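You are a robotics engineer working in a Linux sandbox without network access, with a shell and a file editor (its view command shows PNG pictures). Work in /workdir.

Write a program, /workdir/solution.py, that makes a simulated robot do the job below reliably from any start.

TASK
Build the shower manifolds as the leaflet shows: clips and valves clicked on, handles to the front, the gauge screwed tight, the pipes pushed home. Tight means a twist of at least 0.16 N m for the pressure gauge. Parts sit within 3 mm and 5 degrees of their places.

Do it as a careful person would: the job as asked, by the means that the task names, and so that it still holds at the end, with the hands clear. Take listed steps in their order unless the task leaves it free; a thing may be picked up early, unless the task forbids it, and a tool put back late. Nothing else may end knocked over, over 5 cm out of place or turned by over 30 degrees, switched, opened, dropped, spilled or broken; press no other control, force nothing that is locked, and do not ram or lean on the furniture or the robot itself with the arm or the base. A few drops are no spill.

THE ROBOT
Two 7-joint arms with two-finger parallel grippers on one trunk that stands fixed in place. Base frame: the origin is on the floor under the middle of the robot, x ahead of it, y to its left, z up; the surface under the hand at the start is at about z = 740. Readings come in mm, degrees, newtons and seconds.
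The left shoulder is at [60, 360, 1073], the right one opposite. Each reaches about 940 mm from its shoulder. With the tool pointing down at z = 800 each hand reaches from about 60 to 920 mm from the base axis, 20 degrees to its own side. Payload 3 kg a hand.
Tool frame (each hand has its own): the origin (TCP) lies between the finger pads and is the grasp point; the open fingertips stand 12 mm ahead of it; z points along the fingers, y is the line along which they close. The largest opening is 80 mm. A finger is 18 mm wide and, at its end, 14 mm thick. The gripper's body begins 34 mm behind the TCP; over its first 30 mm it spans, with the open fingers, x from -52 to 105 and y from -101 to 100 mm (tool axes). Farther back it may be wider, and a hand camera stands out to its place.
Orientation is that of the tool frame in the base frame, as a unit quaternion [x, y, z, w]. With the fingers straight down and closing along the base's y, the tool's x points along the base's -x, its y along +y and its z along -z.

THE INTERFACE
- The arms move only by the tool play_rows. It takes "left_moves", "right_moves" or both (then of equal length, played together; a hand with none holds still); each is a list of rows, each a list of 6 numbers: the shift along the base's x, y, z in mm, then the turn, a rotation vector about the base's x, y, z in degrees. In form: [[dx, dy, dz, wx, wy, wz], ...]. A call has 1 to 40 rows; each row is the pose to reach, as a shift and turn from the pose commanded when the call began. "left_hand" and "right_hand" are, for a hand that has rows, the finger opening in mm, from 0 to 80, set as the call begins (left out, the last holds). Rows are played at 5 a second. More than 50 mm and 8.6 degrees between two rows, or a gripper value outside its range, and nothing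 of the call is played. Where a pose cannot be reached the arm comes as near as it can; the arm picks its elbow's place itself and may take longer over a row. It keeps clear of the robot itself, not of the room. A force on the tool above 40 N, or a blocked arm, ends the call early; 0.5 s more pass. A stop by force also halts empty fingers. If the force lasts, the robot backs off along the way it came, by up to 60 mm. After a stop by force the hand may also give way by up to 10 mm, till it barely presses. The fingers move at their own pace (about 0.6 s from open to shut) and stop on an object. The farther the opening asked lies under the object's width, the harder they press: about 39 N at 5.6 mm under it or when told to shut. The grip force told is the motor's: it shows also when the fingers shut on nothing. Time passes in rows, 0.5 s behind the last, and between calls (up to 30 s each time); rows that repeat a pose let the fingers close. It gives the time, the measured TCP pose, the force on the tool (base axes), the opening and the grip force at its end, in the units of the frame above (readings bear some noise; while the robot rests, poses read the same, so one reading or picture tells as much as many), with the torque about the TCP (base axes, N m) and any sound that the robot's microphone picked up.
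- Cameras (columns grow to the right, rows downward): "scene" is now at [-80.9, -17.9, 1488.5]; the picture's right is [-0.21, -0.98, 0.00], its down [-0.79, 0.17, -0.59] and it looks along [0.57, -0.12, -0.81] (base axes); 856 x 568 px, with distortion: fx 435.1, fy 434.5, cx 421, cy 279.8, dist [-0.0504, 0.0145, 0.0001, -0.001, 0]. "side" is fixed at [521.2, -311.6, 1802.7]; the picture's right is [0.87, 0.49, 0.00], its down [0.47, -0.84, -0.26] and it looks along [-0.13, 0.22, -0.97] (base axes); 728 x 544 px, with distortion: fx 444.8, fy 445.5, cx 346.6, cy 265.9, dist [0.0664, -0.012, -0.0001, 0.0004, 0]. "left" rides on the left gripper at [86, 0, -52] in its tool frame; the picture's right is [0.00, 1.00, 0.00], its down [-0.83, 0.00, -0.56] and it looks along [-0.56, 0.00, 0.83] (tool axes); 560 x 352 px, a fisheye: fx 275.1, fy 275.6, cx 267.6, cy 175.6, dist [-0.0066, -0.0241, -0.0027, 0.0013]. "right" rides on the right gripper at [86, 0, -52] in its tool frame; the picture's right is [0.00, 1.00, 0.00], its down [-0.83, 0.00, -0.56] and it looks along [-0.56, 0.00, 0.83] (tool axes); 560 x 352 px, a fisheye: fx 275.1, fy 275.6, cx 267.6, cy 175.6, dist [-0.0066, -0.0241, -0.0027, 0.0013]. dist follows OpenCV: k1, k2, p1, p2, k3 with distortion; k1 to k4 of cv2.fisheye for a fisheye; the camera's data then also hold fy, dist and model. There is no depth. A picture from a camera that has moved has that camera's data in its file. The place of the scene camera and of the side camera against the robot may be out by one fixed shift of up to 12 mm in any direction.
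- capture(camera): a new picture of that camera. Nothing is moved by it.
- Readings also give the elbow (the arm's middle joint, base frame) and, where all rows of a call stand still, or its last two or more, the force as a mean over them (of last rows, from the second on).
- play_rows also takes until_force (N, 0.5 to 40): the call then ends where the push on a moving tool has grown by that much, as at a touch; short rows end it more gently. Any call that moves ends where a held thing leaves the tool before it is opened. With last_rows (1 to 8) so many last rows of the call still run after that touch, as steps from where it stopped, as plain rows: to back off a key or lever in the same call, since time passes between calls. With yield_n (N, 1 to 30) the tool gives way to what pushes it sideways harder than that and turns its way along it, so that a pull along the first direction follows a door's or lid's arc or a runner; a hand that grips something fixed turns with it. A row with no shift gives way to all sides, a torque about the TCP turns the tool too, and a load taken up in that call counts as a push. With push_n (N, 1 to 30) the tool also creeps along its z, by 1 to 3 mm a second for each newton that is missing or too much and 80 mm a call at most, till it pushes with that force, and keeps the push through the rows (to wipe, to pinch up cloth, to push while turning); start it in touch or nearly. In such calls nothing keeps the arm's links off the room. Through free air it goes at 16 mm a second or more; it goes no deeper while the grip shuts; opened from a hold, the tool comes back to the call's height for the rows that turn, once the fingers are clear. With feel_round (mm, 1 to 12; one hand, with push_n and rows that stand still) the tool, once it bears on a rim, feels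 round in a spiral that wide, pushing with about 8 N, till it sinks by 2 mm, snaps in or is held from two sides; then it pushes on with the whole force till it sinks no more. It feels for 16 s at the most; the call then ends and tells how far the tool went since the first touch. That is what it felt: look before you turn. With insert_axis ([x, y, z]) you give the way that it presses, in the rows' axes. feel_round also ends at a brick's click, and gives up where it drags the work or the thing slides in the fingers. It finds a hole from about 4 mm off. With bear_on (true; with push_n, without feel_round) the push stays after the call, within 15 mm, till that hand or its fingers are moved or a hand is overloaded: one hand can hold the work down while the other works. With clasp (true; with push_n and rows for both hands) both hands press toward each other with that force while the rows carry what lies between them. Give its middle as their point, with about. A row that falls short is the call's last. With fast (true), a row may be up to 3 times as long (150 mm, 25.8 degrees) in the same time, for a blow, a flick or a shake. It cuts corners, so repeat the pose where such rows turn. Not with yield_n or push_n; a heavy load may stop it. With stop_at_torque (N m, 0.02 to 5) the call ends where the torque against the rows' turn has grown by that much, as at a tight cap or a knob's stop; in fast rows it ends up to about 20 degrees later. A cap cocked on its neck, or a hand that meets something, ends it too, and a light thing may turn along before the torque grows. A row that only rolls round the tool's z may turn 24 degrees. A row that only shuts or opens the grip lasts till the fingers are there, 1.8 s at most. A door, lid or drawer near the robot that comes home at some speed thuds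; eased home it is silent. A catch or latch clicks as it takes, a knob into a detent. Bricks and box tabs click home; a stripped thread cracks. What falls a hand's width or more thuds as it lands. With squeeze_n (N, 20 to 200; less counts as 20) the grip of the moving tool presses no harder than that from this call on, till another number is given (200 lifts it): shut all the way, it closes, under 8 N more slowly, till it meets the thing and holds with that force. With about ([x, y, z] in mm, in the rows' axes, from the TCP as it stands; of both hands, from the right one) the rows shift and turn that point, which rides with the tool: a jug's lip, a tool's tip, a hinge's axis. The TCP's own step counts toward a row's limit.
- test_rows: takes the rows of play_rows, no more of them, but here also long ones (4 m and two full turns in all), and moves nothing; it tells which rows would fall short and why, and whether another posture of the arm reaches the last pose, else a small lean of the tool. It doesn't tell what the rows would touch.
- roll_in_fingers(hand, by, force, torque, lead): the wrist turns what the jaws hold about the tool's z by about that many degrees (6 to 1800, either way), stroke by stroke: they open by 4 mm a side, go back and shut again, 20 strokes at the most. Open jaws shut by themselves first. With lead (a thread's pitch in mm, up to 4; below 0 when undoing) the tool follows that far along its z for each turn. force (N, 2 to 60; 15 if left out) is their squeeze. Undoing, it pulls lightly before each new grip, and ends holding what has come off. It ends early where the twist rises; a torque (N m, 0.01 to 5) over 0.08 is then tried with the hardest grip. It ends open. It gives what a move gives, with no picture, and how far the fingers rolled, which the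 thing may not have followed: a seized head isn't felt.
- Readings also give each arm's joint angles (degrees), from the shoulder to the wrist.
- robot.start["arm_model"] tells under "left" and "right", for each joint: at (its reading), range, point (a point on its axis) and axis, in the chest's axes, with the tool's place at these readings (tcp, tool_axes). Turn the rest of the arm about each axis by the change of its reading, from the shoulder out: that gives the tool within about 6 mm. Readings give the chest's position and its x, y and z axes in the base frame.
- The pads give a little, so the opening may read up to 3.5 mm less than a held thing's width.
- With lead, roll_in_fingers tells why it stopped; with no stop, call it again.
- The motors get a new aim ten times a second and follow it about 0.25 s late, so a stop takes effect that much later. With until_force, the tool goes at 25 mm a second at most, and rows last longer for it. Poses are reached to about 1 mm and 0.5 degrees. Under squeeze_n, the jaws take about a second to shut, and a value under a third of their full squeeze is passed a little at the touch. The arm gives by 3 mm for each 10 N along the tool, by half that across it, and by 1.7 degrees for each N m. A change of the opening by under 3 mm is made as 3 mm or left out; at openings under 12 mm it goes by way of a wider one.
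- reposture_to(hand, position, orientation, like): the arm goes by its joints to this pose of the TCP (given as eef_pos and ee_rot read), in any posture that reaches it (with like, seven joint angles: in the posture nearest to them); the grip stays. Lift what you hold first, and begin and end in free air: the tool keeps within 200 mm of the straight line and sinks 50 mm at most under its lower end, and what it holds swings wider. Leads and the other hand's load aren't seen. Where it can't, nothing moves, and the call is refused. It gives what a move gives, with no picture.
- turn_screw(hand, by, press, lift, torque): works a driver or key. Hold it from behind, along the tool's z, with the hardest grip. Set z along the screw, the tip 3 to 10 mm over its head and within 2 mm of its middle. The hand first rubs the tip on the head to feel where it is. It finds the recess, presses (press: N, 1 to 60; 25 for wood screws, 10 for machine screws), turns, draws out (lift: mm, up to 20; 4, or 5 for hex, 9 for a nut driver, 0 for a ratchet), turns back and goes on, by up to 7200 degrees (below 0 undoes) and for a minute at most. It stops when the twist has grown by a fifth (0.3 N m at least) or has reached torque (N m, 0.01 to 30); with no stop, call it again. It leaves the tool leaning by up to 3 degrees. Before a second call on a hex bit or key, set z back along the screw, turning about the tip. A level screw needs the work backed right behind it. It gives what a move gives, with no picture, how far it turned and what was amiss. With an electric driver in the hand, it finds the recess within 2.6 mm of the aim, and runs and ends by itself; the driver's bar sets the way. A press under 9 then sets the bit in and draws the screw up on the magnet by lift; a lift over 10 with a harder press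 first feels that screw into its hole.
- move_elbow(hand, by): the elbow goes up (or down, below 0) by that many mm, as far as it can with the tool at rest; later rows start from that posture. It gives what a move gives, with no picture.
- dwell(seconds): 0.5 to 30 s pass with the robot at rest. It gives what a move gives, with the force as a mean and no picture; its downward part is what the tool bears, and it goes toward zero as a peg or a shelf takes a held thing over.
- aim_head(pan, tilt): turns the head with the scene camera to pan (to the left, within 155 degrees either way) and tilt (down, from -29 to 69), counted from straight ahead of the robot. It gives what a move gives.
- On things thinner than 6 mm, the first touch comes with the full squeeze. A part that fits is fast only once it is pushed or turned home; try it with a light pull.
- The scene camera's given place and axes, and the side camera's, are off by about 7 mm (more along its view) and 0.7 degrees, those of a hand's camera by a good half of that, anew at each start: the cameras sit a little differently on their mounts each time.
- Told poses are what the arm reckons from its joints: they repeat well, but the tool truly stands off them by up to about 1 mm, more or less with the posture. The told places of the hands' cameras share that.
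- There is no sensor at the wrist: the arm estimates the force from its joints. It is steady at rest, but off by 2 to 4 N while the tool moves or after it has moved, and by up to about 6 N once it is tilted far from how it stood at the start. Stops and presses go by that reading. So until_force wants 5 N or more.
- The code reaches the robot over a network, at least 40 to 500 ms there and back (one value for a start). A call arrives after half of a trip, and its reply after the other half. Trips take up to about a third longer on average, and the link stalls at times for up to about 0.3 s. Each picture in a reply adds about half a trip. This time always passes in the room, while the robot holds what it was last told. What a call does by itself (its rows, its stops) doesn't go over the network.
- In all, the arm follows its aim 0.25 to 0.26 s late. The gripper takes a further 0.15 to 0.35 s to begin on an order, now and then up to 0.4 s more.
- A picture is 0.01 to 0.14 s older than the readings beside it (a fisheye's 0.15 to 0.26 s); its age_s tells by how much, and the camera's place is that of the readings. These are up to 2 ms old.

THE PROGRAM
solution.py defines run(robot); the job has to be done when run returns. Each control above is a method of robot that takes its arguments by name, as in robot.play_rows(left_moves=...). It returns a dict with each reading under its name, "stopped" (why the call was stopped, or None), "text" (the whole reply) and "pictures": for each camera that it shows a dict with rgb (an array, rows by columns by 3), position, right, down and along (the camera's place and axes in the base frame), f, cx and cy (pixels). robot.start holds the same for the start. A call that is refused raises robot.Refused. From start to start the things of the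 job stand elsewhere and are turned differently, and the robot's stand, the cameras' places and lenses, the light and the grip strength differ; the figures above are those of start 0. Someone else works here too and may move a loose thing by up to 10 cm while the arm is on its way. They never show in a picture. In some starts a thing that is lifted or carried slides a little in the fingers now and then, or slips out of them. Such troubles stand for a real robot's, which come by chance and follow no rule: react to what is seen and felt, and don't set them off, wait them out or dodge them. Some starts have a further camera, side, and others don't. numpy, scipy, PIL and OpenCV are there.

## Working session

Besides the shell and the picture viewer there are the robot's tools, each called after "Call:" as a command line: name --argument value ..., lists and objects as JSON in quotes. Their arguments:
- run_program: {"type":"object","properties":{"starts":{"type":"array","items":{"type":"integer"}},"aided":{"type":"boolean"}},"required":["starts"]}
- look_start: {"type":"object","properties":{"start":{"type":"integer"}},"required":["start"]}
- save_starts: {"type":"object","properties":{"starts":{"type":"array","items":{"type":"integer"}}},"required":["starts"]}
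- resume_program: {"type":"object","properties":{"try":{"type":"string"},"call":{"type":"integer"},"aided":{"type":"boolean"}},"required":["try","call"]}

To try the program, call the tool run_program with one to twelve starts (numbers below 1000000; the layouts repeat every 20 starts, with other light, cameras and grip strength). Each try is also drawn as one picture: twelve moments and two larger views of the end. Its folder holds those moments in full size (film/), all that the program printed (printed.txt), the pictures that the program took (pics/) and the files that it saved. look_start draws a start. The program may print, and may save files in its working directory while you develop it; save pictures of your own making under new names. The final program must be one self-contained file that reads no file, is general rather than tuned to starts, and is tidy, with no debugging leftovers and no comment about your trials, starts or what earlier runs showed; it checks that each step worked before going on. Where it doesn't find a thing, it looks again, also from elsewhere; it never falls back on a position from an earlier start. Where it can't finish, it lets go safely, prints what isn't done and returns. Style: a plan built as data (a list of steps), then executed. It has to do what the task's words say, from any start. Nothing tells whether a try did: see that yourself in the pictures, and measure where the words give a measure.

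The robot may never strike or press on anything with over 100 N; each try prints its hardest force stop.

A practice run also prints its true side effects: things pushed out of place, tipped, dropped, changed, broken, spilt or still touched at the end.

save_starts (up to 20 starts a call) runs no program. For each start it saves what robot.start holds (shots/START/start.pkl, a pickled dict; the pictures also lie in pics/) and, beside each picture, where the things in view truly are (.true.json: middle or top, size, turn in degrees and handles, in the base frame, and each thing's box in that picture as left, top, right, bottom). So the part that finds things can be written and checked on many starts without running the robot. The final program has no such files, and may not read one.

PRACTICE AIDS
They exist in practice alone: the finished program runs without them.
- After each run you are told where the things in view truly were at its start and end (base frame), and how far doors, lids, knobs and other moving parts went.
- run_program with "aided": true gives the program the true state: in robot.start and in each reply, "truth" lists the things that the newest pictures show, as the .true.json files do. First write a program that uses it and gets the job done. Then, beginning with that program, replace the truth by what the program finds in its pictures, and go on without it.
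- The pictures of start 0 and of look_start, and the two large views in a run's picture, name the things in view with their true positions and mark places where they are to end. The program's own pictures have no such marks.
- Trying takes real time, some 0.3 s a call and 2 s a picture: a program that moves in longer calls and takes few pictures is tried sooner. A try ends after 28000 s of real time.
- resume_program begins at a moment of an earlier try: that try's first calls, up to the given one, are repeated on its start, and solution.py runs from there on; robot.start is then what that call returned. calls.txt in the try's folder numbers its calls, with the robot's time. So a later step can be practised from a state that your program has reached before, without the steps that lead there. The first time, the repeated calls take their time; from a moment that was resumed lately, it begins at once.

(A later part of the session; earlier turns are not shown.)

```bash
cd /workdir && cat src/f_bench.py src/g_move.py src/h_survey.py
```

```text
# ---------------------------------------------------------------- the table and what is on it

STOCK = {"left": {("manifold", "red"): 1, ("manifold", "blue"): 1, ("clip", "white"): 4},
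         "right": {("gauge", "black"): 1, ("valve", "red"): 2, ("valve", "blue"): 3,
                   ("pipe", "red"): 2, ("pipe", "blue"): 3}}
PEGS = [(x, y) for x in (-110, -30, 45, 120) for y in (75, 0, -75) if x < 100 or y >= 0]
FITTING_POINTS = {"left": surface_points([box("wood", (x - 5, x + 5), (-30, 105), (0, RAIL)) for x in (-56, 84)], 3.0),
                  "right": surface_points([rod("wood", 5.5, (0, 13), 2, (x, y, 0)) for x, y in PEGS], 3.0)}


def rim(half, margin, step=12.0):
    """Points round a rectangle about the origin that is wider by the margin."""
    a, b = vec(*half) + margin
    return ([(x, s * b, 0) for x in np.arange(-a, a, step) for s in (-1, 1)]
            + [(s * a, y, 0) for y in np.arange(-b, b, step) for s in (-1, 1)])


def best_place(grid, z, yaws, score):
    """The level pose at which score(turned pose), a map over the grid, is highest, and that score."""
    maps = np.array([score(level((0, 0, z), yaw)) for yaw in yaws])
    k, i, j = np.unravel_index(np.argmax(maps), maps.shape)
    return level((*grid.xy[i, j], z), yaws[k]), float(maps[k, i, j])


def spot_plate(views, centre, half, z):
    """The plate's rough pose from its red and blue patches."""
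    grid = Grid(views, centre, half, 3.0)
    inside, outside = rim((30, 20), -4) + rim((30, 20), -12), rim((30, 20), 5)

    def score(pose):
        maps = [grid.match(colour, pose(vec(x, 145, 0) + inside)) - grid.match(colour, pose(vec(x, 145, 0) + outside))
                for colour, x in ROW_X.items()]
        return np.minimum(*maps) + 0.2 * np.maximum(*maps)

    return best_place(grid, z, np.arange(-20, 21, 2), score)


def spot_tray(views, near, z):
    """A tray's pose from its four edges."""
    grid = Grid(views, near, TRAY + 130)
    ends = lattice((-TRAY[0], TRAY[0]), range(-105, 106, 10), [0])
    sides = lattice(range(-155, 156, 10), (-TRAY[1], TRAY[1]), [0])
    return best_place(grid, z, range(-10, 11), lambda pose: np.sqrt(grid.match(0, pose(ends)) * grid.match(90, pose(sides))))


def cloth_points(views, centre, half, floor):
    """Points that fill the room which cloth takes up in all the views."""
    grid = Grid(views, centre, half, 6.0)
    for view in views:
        mask = np.nan_to_num(colour_map(view, "cloth")) > 0.5
        mask = ndimage.binary_fill_holes(ndimage.binary_closing(ndimage.binary_opening(mask), iterations=6))
        view.maps["heap"] = np.where(view.maps["hidden"], np.nan, mask).astype(np.float32)
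    points = []
    for z in np.arange(floor + 15, floor + 170, 6):
        seen = grid.seen("heap", z)
        full = ((seen > 0.5).sum(0) >= 2) & ~(seen <= 0.5).any(0)
        points += [(x, y, z) for x, y in grid.xy[ndimage.binary_opening(full)]]
    return np.array(points).reshape(-1, 3)


class Bench:
    """What is known of the things on the table."""

    def __init__(self, plate):
        self.plate, self.trays, self.clutter = plate, {}, np.zeros((0, 3))
        self.loose, self.mounted = [], {}

    @property
    def table(self):
        return self.plate.t[2] - BOARD

    def parts(self, *without):
        return [p for p in self.loose + list(self.mounted.values()) if p not in without]

    def missing(self):
        """How many parts of each sort are not accounted for."""
        return Counter(STOCK["left"]) + Counter(STOCK["right"]) - Counter(p.sort for p in self.parts())

    def seat(self, step):
        return (self.mounted[step.base].pose if step.base else self.plate) @ step.seat

    def boards(self):
        return [(self.plate, vec(110, 170))] + [(pose, TRAY) for pose in self.trays.values()]

    def floor(self, points):
        """The height of the table, the plate or a tray under each point."""
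        z = np.full(np.shape(points)[:-1], self.table)
        for pose, half in self.boards():
            z = np.where((np.abs(pose.inv()(points)[..., :2]) < half).all(-1), pose.t[2], z)
        return z

    def solids(self, *without):
        """All that may hide a part from a camera."""
        return placed(PLATE[2:], self.plate) + [s for p in self.parts(*without) for s in p.solids]

    def obstacles(self, *without):
        """Points on all that a hand must keep clear of."""
        points = [self.clutter, self.plate(PLATE_POINTS)]
        points += [pose(FITTING_POINTS[side]) for side, pose in self.trays.items()]
        points += [pose(rim(half, 0, 4.0)) for pose, half in self.boards()]
        return np.vstack(points + [p.points for p in self.parts(*without)])

    def keep_out_behind(self, pose, depth, ys):
        """Keeps the hands off the leaflet, which leans back behind the work."""
        self.clutter = np.vstack([self.clutter, pose([(depth + 0.4 * z, y, z) for y in np.arange(*ys, 9)
                                                      for z in range(0, 300, 9)])])


# ---------------------------------------------------------------- moving about

MARGIN = 14.0


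class Space:
    """The room that one hand has, with the part that it holds."""

    def __init__(self, bench, points):
        self.bench, self.points = bench, points

    def room(self, solids, far=25.0):
        """The least gap between the solids and anything else."""
        corners = np.vstack([s.corners() for s in solids])
        lo, hi = corners.min(0) - far, corners.max(0) + far
        near = self.points[self.points[:, 2] > lo[2]]
        near = near[((near > lo) & (near < hi)).all(1)]
        gap = min(far, float((corners[:, 2] - self.bench.floor(corners)).min()) + 3)
        return clearance(near, solids, gap) if len(near) else gap


def outfit(pose, opening, part=None, grip=None):
    """The solids of a hand at a pose, with those of the part in it."""
    return placed(hand_solids(opening), pose) + (placed(part.shape, pose @ grip) if part else [])


def raised(pose, height):
    return Pose((pose.t[0], pose.t[1], max(height, pose.t[2])), pose.R)


def facing(yaw, tilt=0.0):
    """A tool that points down, turned by yaw and leaning by tilt with its camera up."""
    return turn(yaw * EZ) @ turn(tilt * EY) @ DOWN


class Crew:
    """The robot with its two arms at the bench."""

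    def __init__(self, robot):
        self.robot, self.bench = robot, None
        self.arms = {side: Arm(robot, side) for side in ("left", "right")}
        self.done, self.sought, self.failed = set(), None, []

    def other(self, arm):
        return self.arms["left" if arm.side == "right" else "right"]

    def nearest(self, point):
        return self.arms["left" if point[1] > 0 else "right"]

    def forget(self, part):
        """Takes the part off the bench's lists; if it was mounted, its step is to be done again."""
        if part.step:
            del self.bench.mounted[part.step.name]
            self.done.discard(part.step.name)
            part.step = None
        else:
            self.bench.loose.remove(part)

    def space(self, arm):
        mate = self.other(arm)
        hand = surface_points(outfit(mate.pose, mate.opening, mate.part, mate.grip), 9.0)
        return Space(self.bench, np.vstack([self.bench.obstacles(), hand]))

    def park(self, arm):
        x, y, _ = self.bench.plate.t
        aside = Pose((np.clip(x - 30, 430, 520), y + 470 * arm.outward, self.bench.table + 250), DOWN)
        if arm.goal.gap(aside)[0] > 30:
            self.fly(arm, aside)

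    def travel(self, arm, target, opening=None):
        """Goes to the target, with the other hand out of the way unless it holds something."""
        if not self.other(arm).part:
            self.park(self.other(arm))
        self.sought = (arm, target)
        self.fly(arm, target, opening)

    def fly(self, arm, target, opening=None):
        """Up as far as needed, across and down to the target; if need be by a detour, on which the posture may change."""
        space, start, width = self.space(arm), arm.goal, max(arm.opening, opening or 0)

        def leg(a, b):
            for height in np.arange(max(a.t[2], b.t[2]), self.bench.table + 460, 15):
                ends = [raised(a, height), raised(b, height)]
                if all(space.room(outfit(p, width, arm.part, arm.grip), MARGIN) >= MARGIN for p in arm.path(ends, 18, 9)):
                    return ends
            raise Trouble(f"no free way for the {arm.side} hand")

        def pruned(*poses):
            return [p for before, p in zip((arm.goal, *poses), poses) if max(p.gap(before)) > 0.5] or poses[-1:]

        route = pruned(*leg(start, target), target)
        if not arm.can_follow(*route):
            first, second = arm.at_ease(start), arm.at_ease(target)
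            out, across, back = leg(start, first), leg(first, second), leg(second, target)
            route = pruned(*out, *across, *back, target)
            if not arm.can_follow(*route):
                height = max(across[0].t[2] + 60, self.bench.table + 280)
                arm.move(*pruned(*out, raised(first, height)))
                if arm.pose.t[2] < height - 40:
                    raise Trouble(f"the {arm.side} arm does not come up")
                arm.reposture(raised(second, height))
                route = pruned(*back, target)
        why = arm.move(*route, opening=opening)
        if why == "short" and arm.pose.gap(target)[0] < 25:
            why = arm.move(target)
        if why:
            raise Trouble(f"the {arm.side} arm stopped on its way ({why})")

    def glance(self, arm, spot, distance, yaw, tilt):
        """A picture of the spot; yaw counts toward the robot's middle."""
        space = Space(self.bench, self.bench.obstacles())
        for farther, more in ((0, 0), (0, 12), (0, -12), (60, 0), (0, 24), (60, 12), (60, -12)):
            pose = arm.viewpoint(spot, distance + farther, -arm.outward * yaw, tilt + more)
            if arm.kin.solve(pose) is not None and space.room(outfit(pose, 80)) > 15:
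                self.travel(arm, pose, opening=80)
                return [arm.look()]
        log("  no viewpoint", spot, distance, yaw, tilt)  #DEV
        return []

    def look_round(self, arm, spot, ways):
        return [view for way in ways for view in self.glance(arm, spot, *way)]


# ---------------------------------------------------------------- looking the work over

PLATE_VIEWS = ((260, 0, 15), (230, 45, 5), (210, 90, 0), (260, 90, 28), (230, -45, 10))
TRAY_VIEWS = ((290, 0, 12), (290, 45, 22), (280, 90, 10))
SEARCH_VIEWS = ((260, -30, 25), (260, 30, 8), (250, 90, 25))
HEAP_VIEWS = ((330, 90, 30), (300, 90, -5), (320, 30, 10))


def find_plate(crew):
    """The plate's rough place, from the head's camera."""
    robot = crew.robot
    picture = robot.start["pictures"]["scene"]
    for pan, tilt in ((-10, 52), (10, 48), (-30, 48), (-10, 38)):
        view = View(picture)
        plate, score = spot_plate([view], (500, -50), (350, 550), 740 + BOARD)
        x, share, _ = fit(lambda x: [(view.pose, placed(PLATE, plate.nudged(x)))], (8, 8, 0, 0, 0, 4), [view])
        if score > 0.8 and share > 0.4:
            return plate.nudged(x)
        for arm in crew.arms.values():
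            arm.move(raised(arm.goal, 1080), Pose((430, 520 * arm.outward, 1080), DOWN))
        robot.aim_head(pan=pan, tilt=tilt)
        picture = robot.capture(camera="scene")["pictures"]["scene"]
    raise Trouble("the mounting plate is not to be seen")


def calibrate(crew, arm):
    """Finds from pictures of the plate and the fingers how the camera sits on the hand; gives the plate's pose."""
    plate = crew.bench.plate
    views = crew.look_round(arm, plate((0, 20, 0)), PLATE_VIEWS)
    bare = [View(v.picture) for v in views]
    plate = spot_plate(views[:1], plate.t[:2], (160, 230), plate.t[2])[0]
    x = fit(lambda x: [(views[0].pose, placed(PLATE, plate.nudged(x)))], (8, 8, 0, 0, 0, 4), views[:1], spans=(12, 8, 5))[0]
    plate, mount = plate.nudged(x), Pose()
    for wobble, spans in ((0, (14, 10, 7, 5)), (0.3, (4, 3, 2))):
        def model(x):
            cameras = [v.told @ mount.nudged(x[6:12]) for v in views]
            solids = placed(PLATE, plate.nudged(x[:6]))
            return ([(c.shifted(d), solids) for c, d in zip(cameras, x[12:].reshape(-1, 3))]
                    + [(c, placed(pad_solids(80), v.tool)) for c, v in zip(cameras, views)])

        sigma = [9, 9, 4, 0.1, 0.1, 2, 4, 4, 4, 0.5, 0.5, 0.5] + [wobble] * 3 * len(views)
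        x, share, _ = fit(model, sigma, views + bare, spans=spans)
        plate, mount = plate.nudged(x[:6]), mount.nudged(x[6:12])
        log("  calibrate", arm.side, round(share, 2), plate.t, rotvec(plate.R), mount.t, rotvec(mount.R), x[12:])  #DEV
    if len(views) < 3 or share < 0.6:
        raise Trouble(f"the {arm.side} camera does not make out the plate")
    arm.mount = mount
    return plate


def survey_tray(crew, arm):
    bench = crew.bench
    near = bench.plate((-10, 325 * arm.outward, 0))
    views = crew.look_round(arm, near + 25 * EZ, TRAY_VIEWS)
    tray, score = spot_tray(views, near[:2], bench.table + TRAY_HEIGHT)
    log("  tray", arm.side, tray.t, round(heading(tray.R[:, 0]), 1), round(score, 2))  #DEV
    if score > 0.4:
        bench.trays[arm.side] = tray
    else:
        tray = Pose(near, bench.plate.R)
    bench.loose += detect(views, tray.t[:2], TRAY + 55, STOCK[arm.side], bench, 0.55)
    if arm.side == "left":
        behind = tray((TRAY[0] + 50, -30, 20))
        views += crew.look_round(arm, behind, HEAP_VIEWS)
        bench.clutter = np.vstack([bench.clutter, cloth_points(views, tray((TRAY[0] + 110, 0, 0))[:2], (130, 240), bench.table)])
    else:
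        bench.keep_out_behind(tray, TRAY[0] + 15, (-60, 160))


def survey(crew, _step):
    """Learns where the plate, the trays and the parts are."""
    left, right = crew.arms["left"], crew.arms["right"]
    bench = crew.bench = Bench(find_plate(crew))
    bench.keep_out_behind(bench.plate, 175, (-260, 140))
    bench.plate = calibrate(crew, right)
    survey_tray(crew, right)
    shift = bench.plate.t - calibrate(crew, left).t
    left.shift, left.bias = left.shift + shift, left.bias + shift
    survey_tray(crew, left)
    for part in bench.loose: log("  found", part, part.middle, part.pose.R[2], round(part.score, 2))  #DEV


def take_stock(crew, where):
    """Looks for parts that have gone from their places: first round a point, then all over the table."""
    bench = crew.bench
    spots = [bench.plate((x, y, 0)) for x in (0, -170, 190) for y in (0, 320, -320)]
    spots = sorted(spots, key=lambda s: np.linalg.norm(s - where) + 2 * abs(bench.plate.inv()(s)[0]))
    spots += sorted((bench.plate((0, y, 0)) for y in (560, -560)), key=lambda s: np.linalg.norm(s - where))
    for spot, ways in [(where, TRAY_VIEWS)] + [(s, SEARCH_VIEWS) for s in spots]:
        spot = vec(spot[0], spot[1], bench.table + 30)
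        views = crew.look_round(crew.nearest(spot), spot, ways)
        if not views:
            continue
        for part in bench.parts():
            if np.abs(part.middle - spot)[:2].max() < 170 and is_gone(part, views, bench.solids(part)):
                log("  gone", part, part.middle)  #DEV
                crew.forget(part)
        found = detect(views, spot[:2], (210, 210), bench.missing(), bench, 0.6) if bench.missing() else []
        for part in found:
            part.confirmed = True
            log("  found", part, part.middle, part.pose.R[2], round(part.score, 2))  #DEV
        bench.loose += found
        if not bench.missing():
            return
```

```bash
cd /workdir && cat src/i_hold.py src/j_handle.py
```

```text
# ---------------------------------------------------------------- choosing grips

ENOUGH, LEAST = 6.0, 1.5
ROUND = range(0, 360, 15)
LEANS = (0, 12, -12, 24)


def crowding(gap):
    """What it costs to work with no more than this gap."""
    return 6 * (ENOUGH - min(gap, ENOUGH)) if gap >= LEAST else np.inf


class Hold:
    """A way to hold a part: the tool's pose in the part's frame and the width between the pads."""

    def __init__(self, tool, width, cost=0.0):
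        self.tool, self.width, self.cost = tool, width, cost
        self.opening = min(width + 13, 80) if width else 0


def usable(kind, holds):
    """Those of the holds in which the open hand keeps clear of the part itself."""
    for hold in holds:
        hold.cost += crowding(clearance(hold.tool.inv()(POINTS[kind]), hand_solids(hold.opening), ENOUGH) + 1.5)
    return [hold for hold in holds if hold.cost < np.inf]


def from_above(at, width, yaws, leans=LEANS):
    return [Hold(Pose(at, facing(yaw, lean)), width, abs(lean)) for yaw in yaws for lean in leans]


MOUNTING_HOLDS = {kind: usable(kind, holds) for kind, holds in {
    "manifold": from_above((-14, 0, 19), 24, (0, 180), (0, 10, -10)),
    "clip": from_above((0, 0, 28), 51, (90, -90)),
    "gauge": from_above((0, 0, 37), 50, ROUND, (0,)),
    "valve": from_above((0, 0, 58), 25.4, ROUND),
    "pipe": from_above((0, 0, 78), 15.5, ROUND)}.items()}

# Where else the pads can take a part: a point, the line along which they close (None: any across its axis), width, cost.
PINCHES = {
    "manifold": [((-14, 0, 12), EY, 24, 0), ((-14, 0, 12), EZ, 24, 0)],
    "clip": [((0, 0, 3), EX, 51, 0), ((0, 0, 18), EX, 51, 0), ((0, 0, 26), EY, 15.4, 5), ((0, 0, 27.4), EZ, 4.8, 10)]
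    + [((x, 0, z), line, width, 15) for x in (-23.4, 23.4) for z, line, width in ((12, EX, 3.9), (3, EY, 15.4))],
    "gauge": [((0, 0, 11), None, 21, 0), ((0, 0, 36), None, 50, 0)],
    "valve": [((0, 0, 2), None, 25.4, 0), ((0, 0, 61), None, 25.4, 0), ((0, 0, 32), EZ, 64, 5),
              ((-7.9, 0, 32), EX, 38.6, 20)],
    "pipe": [((0, 0, z), None, 15.5, 0) for z in (12, 30, 45, 60, 78)],
}

# The other poses, in a part's own frame, in which it looks the same; FREE_TURNING parts do at any turn as well.
GUISES = {"manifold": [Pose()], "clip": [Pose(), level((0, 0, 0), 180)], "gauge": [Pose()],
          "valve": [Pose()], "pipe": [Pose(), Pose((0, 0, 90), turn(180 * EX))]}
FREE_TURNING = ("gauge", "pipe")


def upright_guises(kind):
    if kind in FREE_TURNING:
        return [level((0, 0, 0), yaw) for yaw in range(0, 360, 30)]
    return [guise for guise in GUISES[kind] if guise.R[2, 2] > 0]


def lacking(tool, width, bench):
    """How much higher the tool has to be for its fingertips to clear the floor."""
    tips = tool([(x, side * (width / 2 + y), 12) for x in (-9, 9) for side in (-1, 1) for y in (0, 18)])
    return max((bench.floor(tips) + 1 - tips[:, 2]).max(), 0)


def resting_holds(kind, pose, bench):
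    """The holds from above that a part offers as it rests, with the fingertips off the floor."""
    holds, axis = [], pose.R[:, 2]
    for point, line, width, cost in PINCHES[kind]:
        if line is not None:
            lines = [(pose.R @ line, 0)]
        elif abs(axis[2]) > 0.9:
            lines = [(pose.R @ turn(yaw * EZ) @ EX, 0) for yaw in range(0, 180, 20)]
        else:
            lines = [(turn(roll * axis) @ unit(np.cross(axis, EZ)), abs(roll)) for roll in (0, 10, -10)]
        for y, roll in [(side * y, roll) for y, roll in lines for side in (-1, 1) if abs(y[2]) < 0.5]:
            z = unit(y[2] * y - EZ)
            for lean in LEANS + (-24, 36):
                tool = Pose(pose(point), np.column_stack([np.cross(y, z), y, z]) @ turn(lean * EY))
                lack = lacking(tool, width, bench)
                if lack < 7.5:
                    holds.append(Hold(pose.inv() @ tool.shifted(lack * EZ), width, cost + abs(lean) + 2 * roll + lack))
    return usable(kind, holds)


def nearest_rest(kind, up):
    """The resting pose in which this direction of the part comes nearest to pointing up."""
    turns = upright_guises(kind) if kind in FREE_TURNING else [Pose()]
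    guises = GUISES[kind] + [END_FOR_END] * (kind == "valve")
    return max((resting @ guise @ spin for resting, _, _ in RESTS[kind] for guise in guises for spin in turns),
               key=lambda pose: pose.R[2] @ up)


def backed(tool, distance):
    return tool.shifted(-distance * tool.R[:, 2])


def passing(tool, opening, solids):
    """The least gap to the solids while the hand comes straight in to the pose, or leaves it."""
    points = surface_points(outfit(tool, opening), 6.0)
    return min(clearance(points - back * tool.R[:, 2], solids, ENOUGH) for back in (0, 12, 24, 36, 48))


def cheapest(options, surcharge):
    """Of (estimate, option) pairs the one that costs least with its surcharge: (cost, option)."""
    best = (np.inf, None)
    for estimate, option in sorted(options, key=lambda pair: pair[0]):
        if estimate >= best[0]:
            break
        cost = estimate + surcharge(option)
        if cost < best[0]:
            best = (cost, option)
    return best


# A hand in a hold on a part that is at a pose.
Stance = namedtuple("Stance", "arm pose hold")
# How a part gets from one stance to another; if two hands share the work, they meet with the part at that pose.
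Way = namedtuple("Way", "cost part start end meeting")


class Planner:
    """Finds ways to move one part among the others."""

    def __init__(self, crew, part, *without):
        self.crew, self.bench, self.part, self.known = crew, crew.bench, part, {}
        self.space = Space(self.bench, self.bench.obstacles(part, *without))

    def estimate(self, stance):
        """The cost of a stance as far as it is quickly told: a lean, a twisted wrist, the other arm's side."""
        arm, tool = stance.arm, stance.pose @ stance.hold.tool
        across = (self.bench.plate.t[1] - tool.t[1]) * arm.outward
        if across > 300 or tool.R[2, 2] > -0.7:
            return np.inf
        yaw = abs(wrap(heading(-tool.R[:, 0]) + 25 * arm.outward))
        return stance.hold.cost + 0.05 * yaw + 0.3 * max(yaw - 100, 0) + 0.3 * max(across - 130, 0)

    def judge(self, stance):
        """The rest of its cost: want of room or reach, and having failed there before."""
        arm, tool = stance.arm, stance.pose @ stance.hold.tool
        cost = crowding(self.space.room(outfit(tool, stance.hold.opening), ENOUGH))
        for up in (0, 60, 110):
            pose = arm.kin.eased(tool.shifted(up * EZ))
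            joints = arm.kin.solve(pose, 2.0) if cost < np.inf and (up or pose.gap(tool)[1] < 0.5) else None
            if joints is None:
                return np.inf
            cost += max(joints[3] - 163, 0) + max(30 - joints[3], 0) / 2 + pose.gap(tool)[1]
        gaps = [pose.gap(tool) for who, pose in self.crew.failed if who is arm]
        return cost + 25 * sum(distance < 70 and turned < 20 for distance, turned in gaps)

    def surcharge(self, stances):
        total = 0.0
        for stance in stances:
            if total < np.inf and stance not in self.known:
                self.known[stance] = self.judge(stance)
            total += self.known.get(stance, 0.0)
        return total

    def best(self, stances, count=1):
        """The few cheapest of the stances that work, as (cost, stance)."""
        options, chosen = [(self.estimate(stance), stance) for stance in stances], []
        while len(chosen) < count:
            cost, stance = cheapest(options, lambda s: self.surcharge([s]))
            if stance is None:
                break
            chosen.append((cost, stance))
            options = [option for option in options if option[1] is not stance]
        return chosen

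    def direct(self, pose, seats):
        """One hand takes the part as it is to be mounted."""
        starts = [Stance(arm, pose @ guise, hold) for guise in GUISES[self.part.kind]
                  for arm in self.crew.arms.values() for hold in MOUNTING_HOLDS[self.part.kind]]
        options = [(first + self.estimate(end), (start, end)) for start in starts
                   if (first := self.estimate(start)) < np.inf for end in [start._replace(pose=s) for s in seats]]
        cost, stances = cheapest(options, self.surcharge)
        return Way(cost, self.part, *stances, None) if stances else None

    def handed_on(self, pose, seats):
        """One hand takes the part as it lies, and the other takes it over as it is to be mounted."""
        kind = self.part.kind
        for arm in sorted(self.crew.arms.values(), key=lambda a: (self.bench.plate.t[1] - pose.t[1]) * a.outward):
            starts = [Stance(arm, guise, hold) for guise in [pose @ g for g in GUISES[kind] if g.R[2, 2] < 0] + [pose]
                      for hold in resting_holds(kind, guise, self.bench)
                      if np.linalg.norm(hold.tool.t - MOUNTING_HOLDS[kind][0].tool.t) > 23 and hold.tool.R[2, 0] < 0.5]
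            starts = self.best(starts, 4)
            ends = [Stance(self.crew.other(arm), seat, hold) for seat in seats for hold in MOUNTING_HOLDS[kind]]
            ends = self.best(ends, 8) if starts else []
            pairs = [(first + second, start, end) for first, start in starts for second, end in ends]
            for cost, start, end in sorted(pairs, key=lambda pair: pair[0]):
                meeting = self.meeting(start, end)
                if meeting:
                    return Way(cost + 100, self.part, start, end, meeting)
        return None

    def meeting(self, *stances):
        """A pose of the part in the air at which both hands can hold it, or None."""
        left, right = sorted(stances, key=lambda stance: stance.arm.side)
        hands = [outfit(stance.hold.tool, stance.hold.opening) for stance in (left, right)]
        for moving, holding in ((left.hold, right.hold), (right.hold, left.hold)):
            if passing(moving.tool, moving.opening, outfit(holding.tool, holding.width)) < 3:
                return None
        a, b = left.hold.tool.R[:, 2], right.hold.tool.R[:, 2]
        y = unit(b - a)
        up = -(a + b) if angle(a, b) < 160 else left.hold.tool.R[:, 0]
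        x = unit(np.cross(y, up))
        frame = np.array([x, y, np.cross(x, y)])
        for roll, pitch in ((0, 0), (15, 0), (-15, 0), (0, -25), (0, -60), (0, 25), (0, -90), (0, 90), (0, 180)):
            R = turn(pitch * EY) @ turn(roll * EX) @ frame
            for height in (130, 160, 190, 230, 270):
                for spot in ((470, 0), (470, -90), (470, 90)):
                    pose = Pose(vec(*spot, self.bench.table + height) - R @ MIDDLE[self.part.kind], R)
                    if (all(self.space.room(placed(hand, pose), 22) >= 22 for hand in hands)
                            and all(s.arm.kin.solve(backed(pose @ s.hold.tool, back), 12) is not None
                                    for s in stances for back in (0, 60))):
                        return pose
        return None

    def to_seat(self, pose, seats):
        return self.direct(pose, seats) or self.handed_on(pose, seats)

    def free_spots(self, avoid):
        """Level places on the trays and the plate with room about them, as (cost, point)."""
        bench, points = self.bench, self.space.points
        spots = [tray((x, y, 0)) for tray in bench.trays.values() for x in range(-120, 121, 15) for y in range(-75, 76, 15)]
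        spots = np.array(spots + [bench.plate((x, -142, 0)) for x in (-60, 0, 60)])
        low, tall = (cKDTree(points[points[:, 2] > bench.table + z, :2]).query(spots[:, :2])[0] for z in (14, 45))
        costs = 0.05 * np.linalg.norm(spots - self.part.middle, axis=1) + 2 * np.maximum(45 - low, 0)
        costs += 0.3 * np.maximum(120 - tall, 0)
        chosen = []
        for cost, spot in sorted(zip(costs, spots), key=lambda pair: pair[0]):
            if (len(chosen) < 12 and all(np.linalg.norm(spot - other) > 40 for _, other in chosen)
                    and (avoid is None or np.linalg.norm((spot - avoid)[:2]) > 140)):
                chosen.append((cost, spot))
        return chosen

    def put_aside(self, starts, seats=None, avoid=None, worst=30.0):
        """From one of the (cost, stance) pairs to a free spot: one from which it gets to a seat, or one far from a point."""
        options, spots = [], self.free_spots(avoid)
        for first, start in starts:
            resting = nearest_rest(self.part.kind, -start.hold.tool.R[:, 2])
            lack = lacking(Pose(spots[0][1]) @ resting @ start.hold.tool, start.hold.width, self.bench)
            for second, spot in spots:
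                ends = [start._replace(pose=level(spot + lack * EZ, yaw) @ resting) for yaw in range(0, 360, 30)]
                options += [(first + second + self.estimate(end), (start, end)) for end in ends]
        for cost, (start, end) in sorted(options, key=lambda pair: pair[0])[:300]:
            if (cost < np.inf and self.space.room(placed(self.part.shape, end.pose.shifted(3 * EZ)), ENOUGH) > 5
                    and self.surcharge([end]) < worst and (seats is None or self.to_seat(end.pose, seats))):
                return Way(cost, self.part, start, end, None)
        return None

    def aside(self, seats=None, avoid=None):
        """A way to move the part from where it rests to a free spot."""
        kind, pose = self.part.kind, self.part.pose
        holds = resting_holds(kind, pose, self.bench) + MOUNTING_HOLDS[kind]
        return self.put_aside(self.best([Stance(a, pose, h) for a in self.crew.arms.values() for h in holds], 3), seats, avoid)


def making_room(crew, parts, seats):
    """A way to shift one of the parts, or else a neighbour that hems it in, so that it can be mounted afterwards."""
    for part in parts:
        way = Planner(crew, part).aside(seats)
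        if way:
            return way
    pairs = [(np.linalg.norm((other.middle - part.middle)[:2]), part, other)
             for part in parts for other in crew.bench.loose if other is not part]
    pairs = [pair[1:] for pair in sorted(pairs, key=lambda pair: pair[0]) if pair[0] < 140]
    freeing = (pair for pair in pairs if Planner(crew, *pair).to_seat(pair[0].pose, seats))
    for candidates in (freeing, pairs):
        for part, other in candidates:
            way = Planner(crew, other).aside(avoid=part.middle)
            if way:
                return way
    raise Lost(f"no hand can get at a {parts[0]}", parts[0].middle)


# ---------------------------------------------------------------- taking and holding

def hover(part, tool):
    """The tool's pose, raised till the fingertips are well over the part."""
    return raised(tool, max(part.points[:, 2].max() + 26, tool.t[2] + 30))


def close_in(arm, part, approach, tool):
    """Brings the open fingers round the part."""
    if arm.move(approach, tool, step=8, until_force=9) and arm.pose.gap(tool)[0] > 3:
        arm.withdraw(approach.t - arm.pose.t)
        raise Lost(f"the fingers met something on their way to the {part}", part.middle)


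def examine(crew, valve):
    """Looks at a lying valve from close by and square to its axis, to tell its ends apart."""
    arm, others = crew.nearest(valve.middle), crew.bench.solids(valve)
    yaw = wrap(-arm.outward * heading(valve.pose.R[:, 2]) + 60, 180) + 30
    views = crew.look_round(arm, valve.middle, [(175, yaw, tilt) for tilt in (5, 30)])
    valve.examined = True
    if views:
        share = settle(valve, views, others)
        log("  examine", round(share, 2), valve.middle, valve.pose.R[2])  #DEV
        if share < 0.5:
            crew.forget(valve)
            raise Lost(f"the {valve} is not where it was", valve.middle)
        valve.pose = tell_ends(valve, views, others)


def pick(crew, part, stance):
    """Looks closely at a loose part and lifts it. Leaves it and tells so if it is turned otherwise than was thought."""
    (arm, part.pose, hold), bench = stance, crew.bench
    crew.travel(arm, hover(part, part.pose @ hold.tool), opening=hold.opening)
    views = [arm.look()]
    pose, share = locate(part, views, bench.solids(part), shift=3, lift=0.4, lean=0.4, spin=3, reach=8)
    log("  pick", part, round(share, 2), pose(MIDDLE[part.kind]) - part.middle, rotvec(pose.R @ part.pose.R.T), "hold", hold.tool.t, rotvec(hold.tool.R), round(hold.cost))  #DEV
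    if share < (0.4 if part.confirmed else 0.52):
        crew.forget(part)
        raise Lost(f"the {part} is not where it was", part.middle)
    part.pose, tool = pose, pose @ hold.tool
    if pose.gap(stance.pose)[1] > 12:
        return False
    for other in bench.loose:
        near = other is not part and np.linalg.norm(other.middle - part.middle) < 130
        if near and not other.confirmed and is_gone(other, views, bench.solids(other)):
            crew.forget(other)
            raise Lost(f"a {other} is not where it was", other.middle)
    if Space(bench, bench.obstacles(part)).room(outfit(tool, hold.opening), ENOUGH) < 0:
        raise Trouble(f"the {part} lies too close to something for that grip")
    close_in(arm, part, hover(part, tool), tool)
    arm.take(part, hold)
    crew.forget(part)
    if arm.move(tool.shifted(32 * EZ), step=12) not in (None, "short"):
        arm.release()
        arm.withdraw(50 * EZ)
        raise Lost(f"the {part} did not come up", part.middle)
    return True


def likely_slides(view, part, tool, grip, others):
    """The shifts and tilts between the pads of the tool, as six numbers each, at which the part's borders show best."""
    steps = np.arange(-15, 15.1, 1.5)
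    shifts, found = vec(*[(x, 0, z) for x in steps for z in steps]), []
    for tilt in np.arange(-36, 36.1, 2):
        borders = outline(view, placed(part.shape, tool @ Pose(R=turn(tilt * EY)) @ grip), others + view.blockers, view.pose, 7)
        if len(borders.u) > 12:
            pixels, across = view.project(borders.points[:, None] + shifts @ tool.R.T), 2.5 * borders.normal[:, None]
            shown = contrast(borders.inner, view.sample(pixels - across), view.sample(pixels + across))
            score = (shown * view.inside(pixels)).mean(0)
            found.append((score.max(), vec(*shifts[score.argmax()], 0, tilt, 0)))
    return [slide for _, slide in sorted(found, key=lambda pair: -pair[0])[:5]]


def check_grip(arm, view, others):
    """Finds from the picture how the part sits in the fingers, unless it shows end on. Tells whether it has slid."""
    part, doubt = arm.part, arm.doubt
    if part.kind in ("valve", "pipe") and angle(arm.grip.R[:, 2] * np.sign(arm.grip.R[0, 2]), CAMERA.t) < 35:
        return False
    down = -view.tool.R[2] * vec(1, 0, 1) if view.tool.R[2, 2] < -0.7 else EZ

    def moved(x):
        return Pose().nudged(x[:6]).shifted(x[7] * down) @ arm.grip @ level((0, 0, 0), x[6])

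    def fitted(play, tilt, sag, spans, start=np.zeros(8)):
        sigma = (play, 0.2 * doubt, play, 0.15, tilt, 0.4, {"valve": 4.0, "clip": 1.2}.get(part.kind, 0), sag)
        x, share, count = fit(lambda x: [(view.pose, placed(part.shape, view.tool @ moved(x)))], sigma, [view], others,
                              spans, bloom=float(part.kind != "clip"), start=start)
        return share * min(1.0, count / 30), x

    def best(fits):
        return max(fits, key=lambda pair: pair[0])

    share, x = best(fitted(0.6 * doubt, 0.5 * doubt, 0, spans) for spans in ((3, 3, 2), (8, 5, 3, 2)))
    log("  grip", round(share, 2), x)  #DEV
    starts = [x] + [vec(*slide, 0, 0) for slide in (likely_slides(view, part, view.tool, arm.grip, []) if share < 0.8 else [])]
    for play, tilt in ((0.6 * doubt, 0.5 * doubt), (0.6 * doubt, 10), (6, 10)):
        better, slid = best(fitted(play, tilt, 10, (6, 4, 3, 2), start) for start in starts)
        log("  loose", round(better, 2), slid)  #DEV
        distance, turned = moved(slid).gap(moved(x))
        if better > max(share + 0.07, 0.55) and (distance > 1.5 or turned > 2):
            share, x = better, slid
    grip = moved(x) if share > 0.4 else arm.grip
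    distance, turned = grip.gap(arm.grip)
    arm.grip, arm.doubt = grip, 1.0
    return distance > 5 or turned > 6


def watch_grip(holder, view):
    """Finds from the other hand's picture how the part sits in the holder's fingers. Gives the share of it that shows."""
    part, hand = holder.part, placed(hand_solids(holder.opening, 1.5), holder.goal)

    def fitted(grip):
        part.pose = holder.goal @ grip
        return refine(part, [view], hand, shift=2, lift=2, lean=2, spin=2, reach=12)

    pose, share = fitted(holder.grip)
    log("  meet", round(share, 2), part.pose.inv()(pose.t), rotvec(part.pose.R.T @ pose.R))  #DEV
    for slide in likely_slides(view, part, holder.goal, holder.grip, hand) if share < 0.7 else []:
        slid, better = fitted(Pose().nudged(slide) @ holder.grip)
        if better > max(share + 0.05, 0.6):
            pose, share = slid, better
            log("  slid", round(share, 2), (holder.goal.inv() @ pose).t - holder.grip.t, rotvec((holder.goal.inv() @ pose).R @ holder.grip.R.T))  #DEV
    if share > 0.4:
        holder.grip = holder.goal.inv() @ pose
    return share


def hand_over(crew, giver, stance, meeting):
    """The other hand takes the part over in the air."""
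    (taker, _, hold), part = stance, giver.part
    crew.travel(giver, meeting @ giver.grip.inv())
    if check_grip(giver, giver.look(), []):
        giver.move(meeting @ giver.grip.inv(), step=15)
    crew.travel(taker, backed(giver.goal @ giver.grip @ hold.tool, 45), opening=hold.opening)
    if watch_grip(giver, taker.look()) < 0.4:
        raise Trouble(f"the {taker.side} hand does not see the {part} in the other")
    part.pose = giver.goal @ giver.grip
    tool = part.pose @ hold.tool
    if passing(tool, hold.opening, outfit(giver.goal, giver.opening)) < 0:
        raise Trouble(f"the {part} has slid too far to be handed over")
    close_in(taker, part, backed(tool, 35), tool)
    taker.take(part, hold, doubt=2.5)
    giver.release()
    giver.withdraw(-60 * giver.goal.R[:, 2])


def set_down(crew, stance):
    """Puts the held part down gently."""
    (arm, pose, hold), bench = stance, crew.bench
    part, tool = arm.part, pose @ hold.tool
    crew.travel(arm, tool.shifted(32 * EZ))
    check_grip(arm, arm.look(), bench.solids())
    righted = pose @ arm.grip.inv()
    righted = righted.shifted(lacking(righted, hold.width, bench) * EZ)
    if righted.gap(tool)[1] < 25 and Space(bench, bench.obstacles()).room(outfit(righted, hold.opening), ENOUGH) > 0:
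        tool = righted
    arm.move(tool.shifted(22 * EZ), tool.shifted(-5 * EZ), step=4, until_force=6)
    arm.release()
    part.pose, part.confirmed = pose, False
    part.pose = pose.shifted((bench.floor(part.points).max() - part.points[:, 2].min()) * EZ)
    bench.loose.append(part)
    arm.withdraw(45 * EZ)


def put_away(crew, arm):
    """Frees the hand of what it holds."""
    arm.part.pose = arm.pose @ arm.grip
    planner = Planner(crew, arm.part)
    for worst in (30.0, 1000.0):
        for hold in (Hold(arm.grip.inv(), arm.hold.width), arm.hold):
            way = planner.put_aside([(0.0, Stance(arm, arm.part.pose, hold))], worst=worst)
            if way:
                return set_down(crew, way.end)
    raise Trouble(f"there is no place to put the {arm.part} down")


def choose_way(crew, parts, seats):
    """The best way to bring one of the parts onto a seat, or None."""
    planners = [Planner(crew, part) for part in parts]
    ways = [way for p in planners if (way := p.direct(p.part.pose, seats))]
    for part in [] if ways else parts:
        if part.kind == "valve" and part.lying and not part.examined:
            examine(crew, part)
    ways = ways or [way for p in planners if (way := p.handed_on(p.part.pose, seats))]
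    return min(ways, key=lambda way: way.cost, default=None)


def fetch(crew, step):
    """Gets a part for the step into a hand, held as it is mounted. Gives the stance in which that is done."""
    seats = [crew.bench.seat(step) @ guise for guise in upright_guises(step.sort[0])]
    for _ in range(8):
        parts = [part for part in crew.bench.loose if part.sort == step.sort]
        if not parts:
            raise Lost(f"no part for the {step.name} is in sight", seats[0].t)
        onward = choose_way(crew, parts, seats)
        way = onward or making_room(crew, parts, seats)
        log("  way", "mount" if onward else "ASIDE", way.part, round(way.cost), way.start.arm.side, way.end.arm.side, way.part.middle, way.end.pose.t, way.meeting and way.meeting.t)  #DEV
        if pick(crew, way.part, way.start):
            if way.meeting:
                hand_over(crew, way.start.arm, way.end, way.meeting)
            if onward:
                return way.end
            set_down(crew, way.end)
    raise Trouble(f"no part for the {step.name} can be got at")
```

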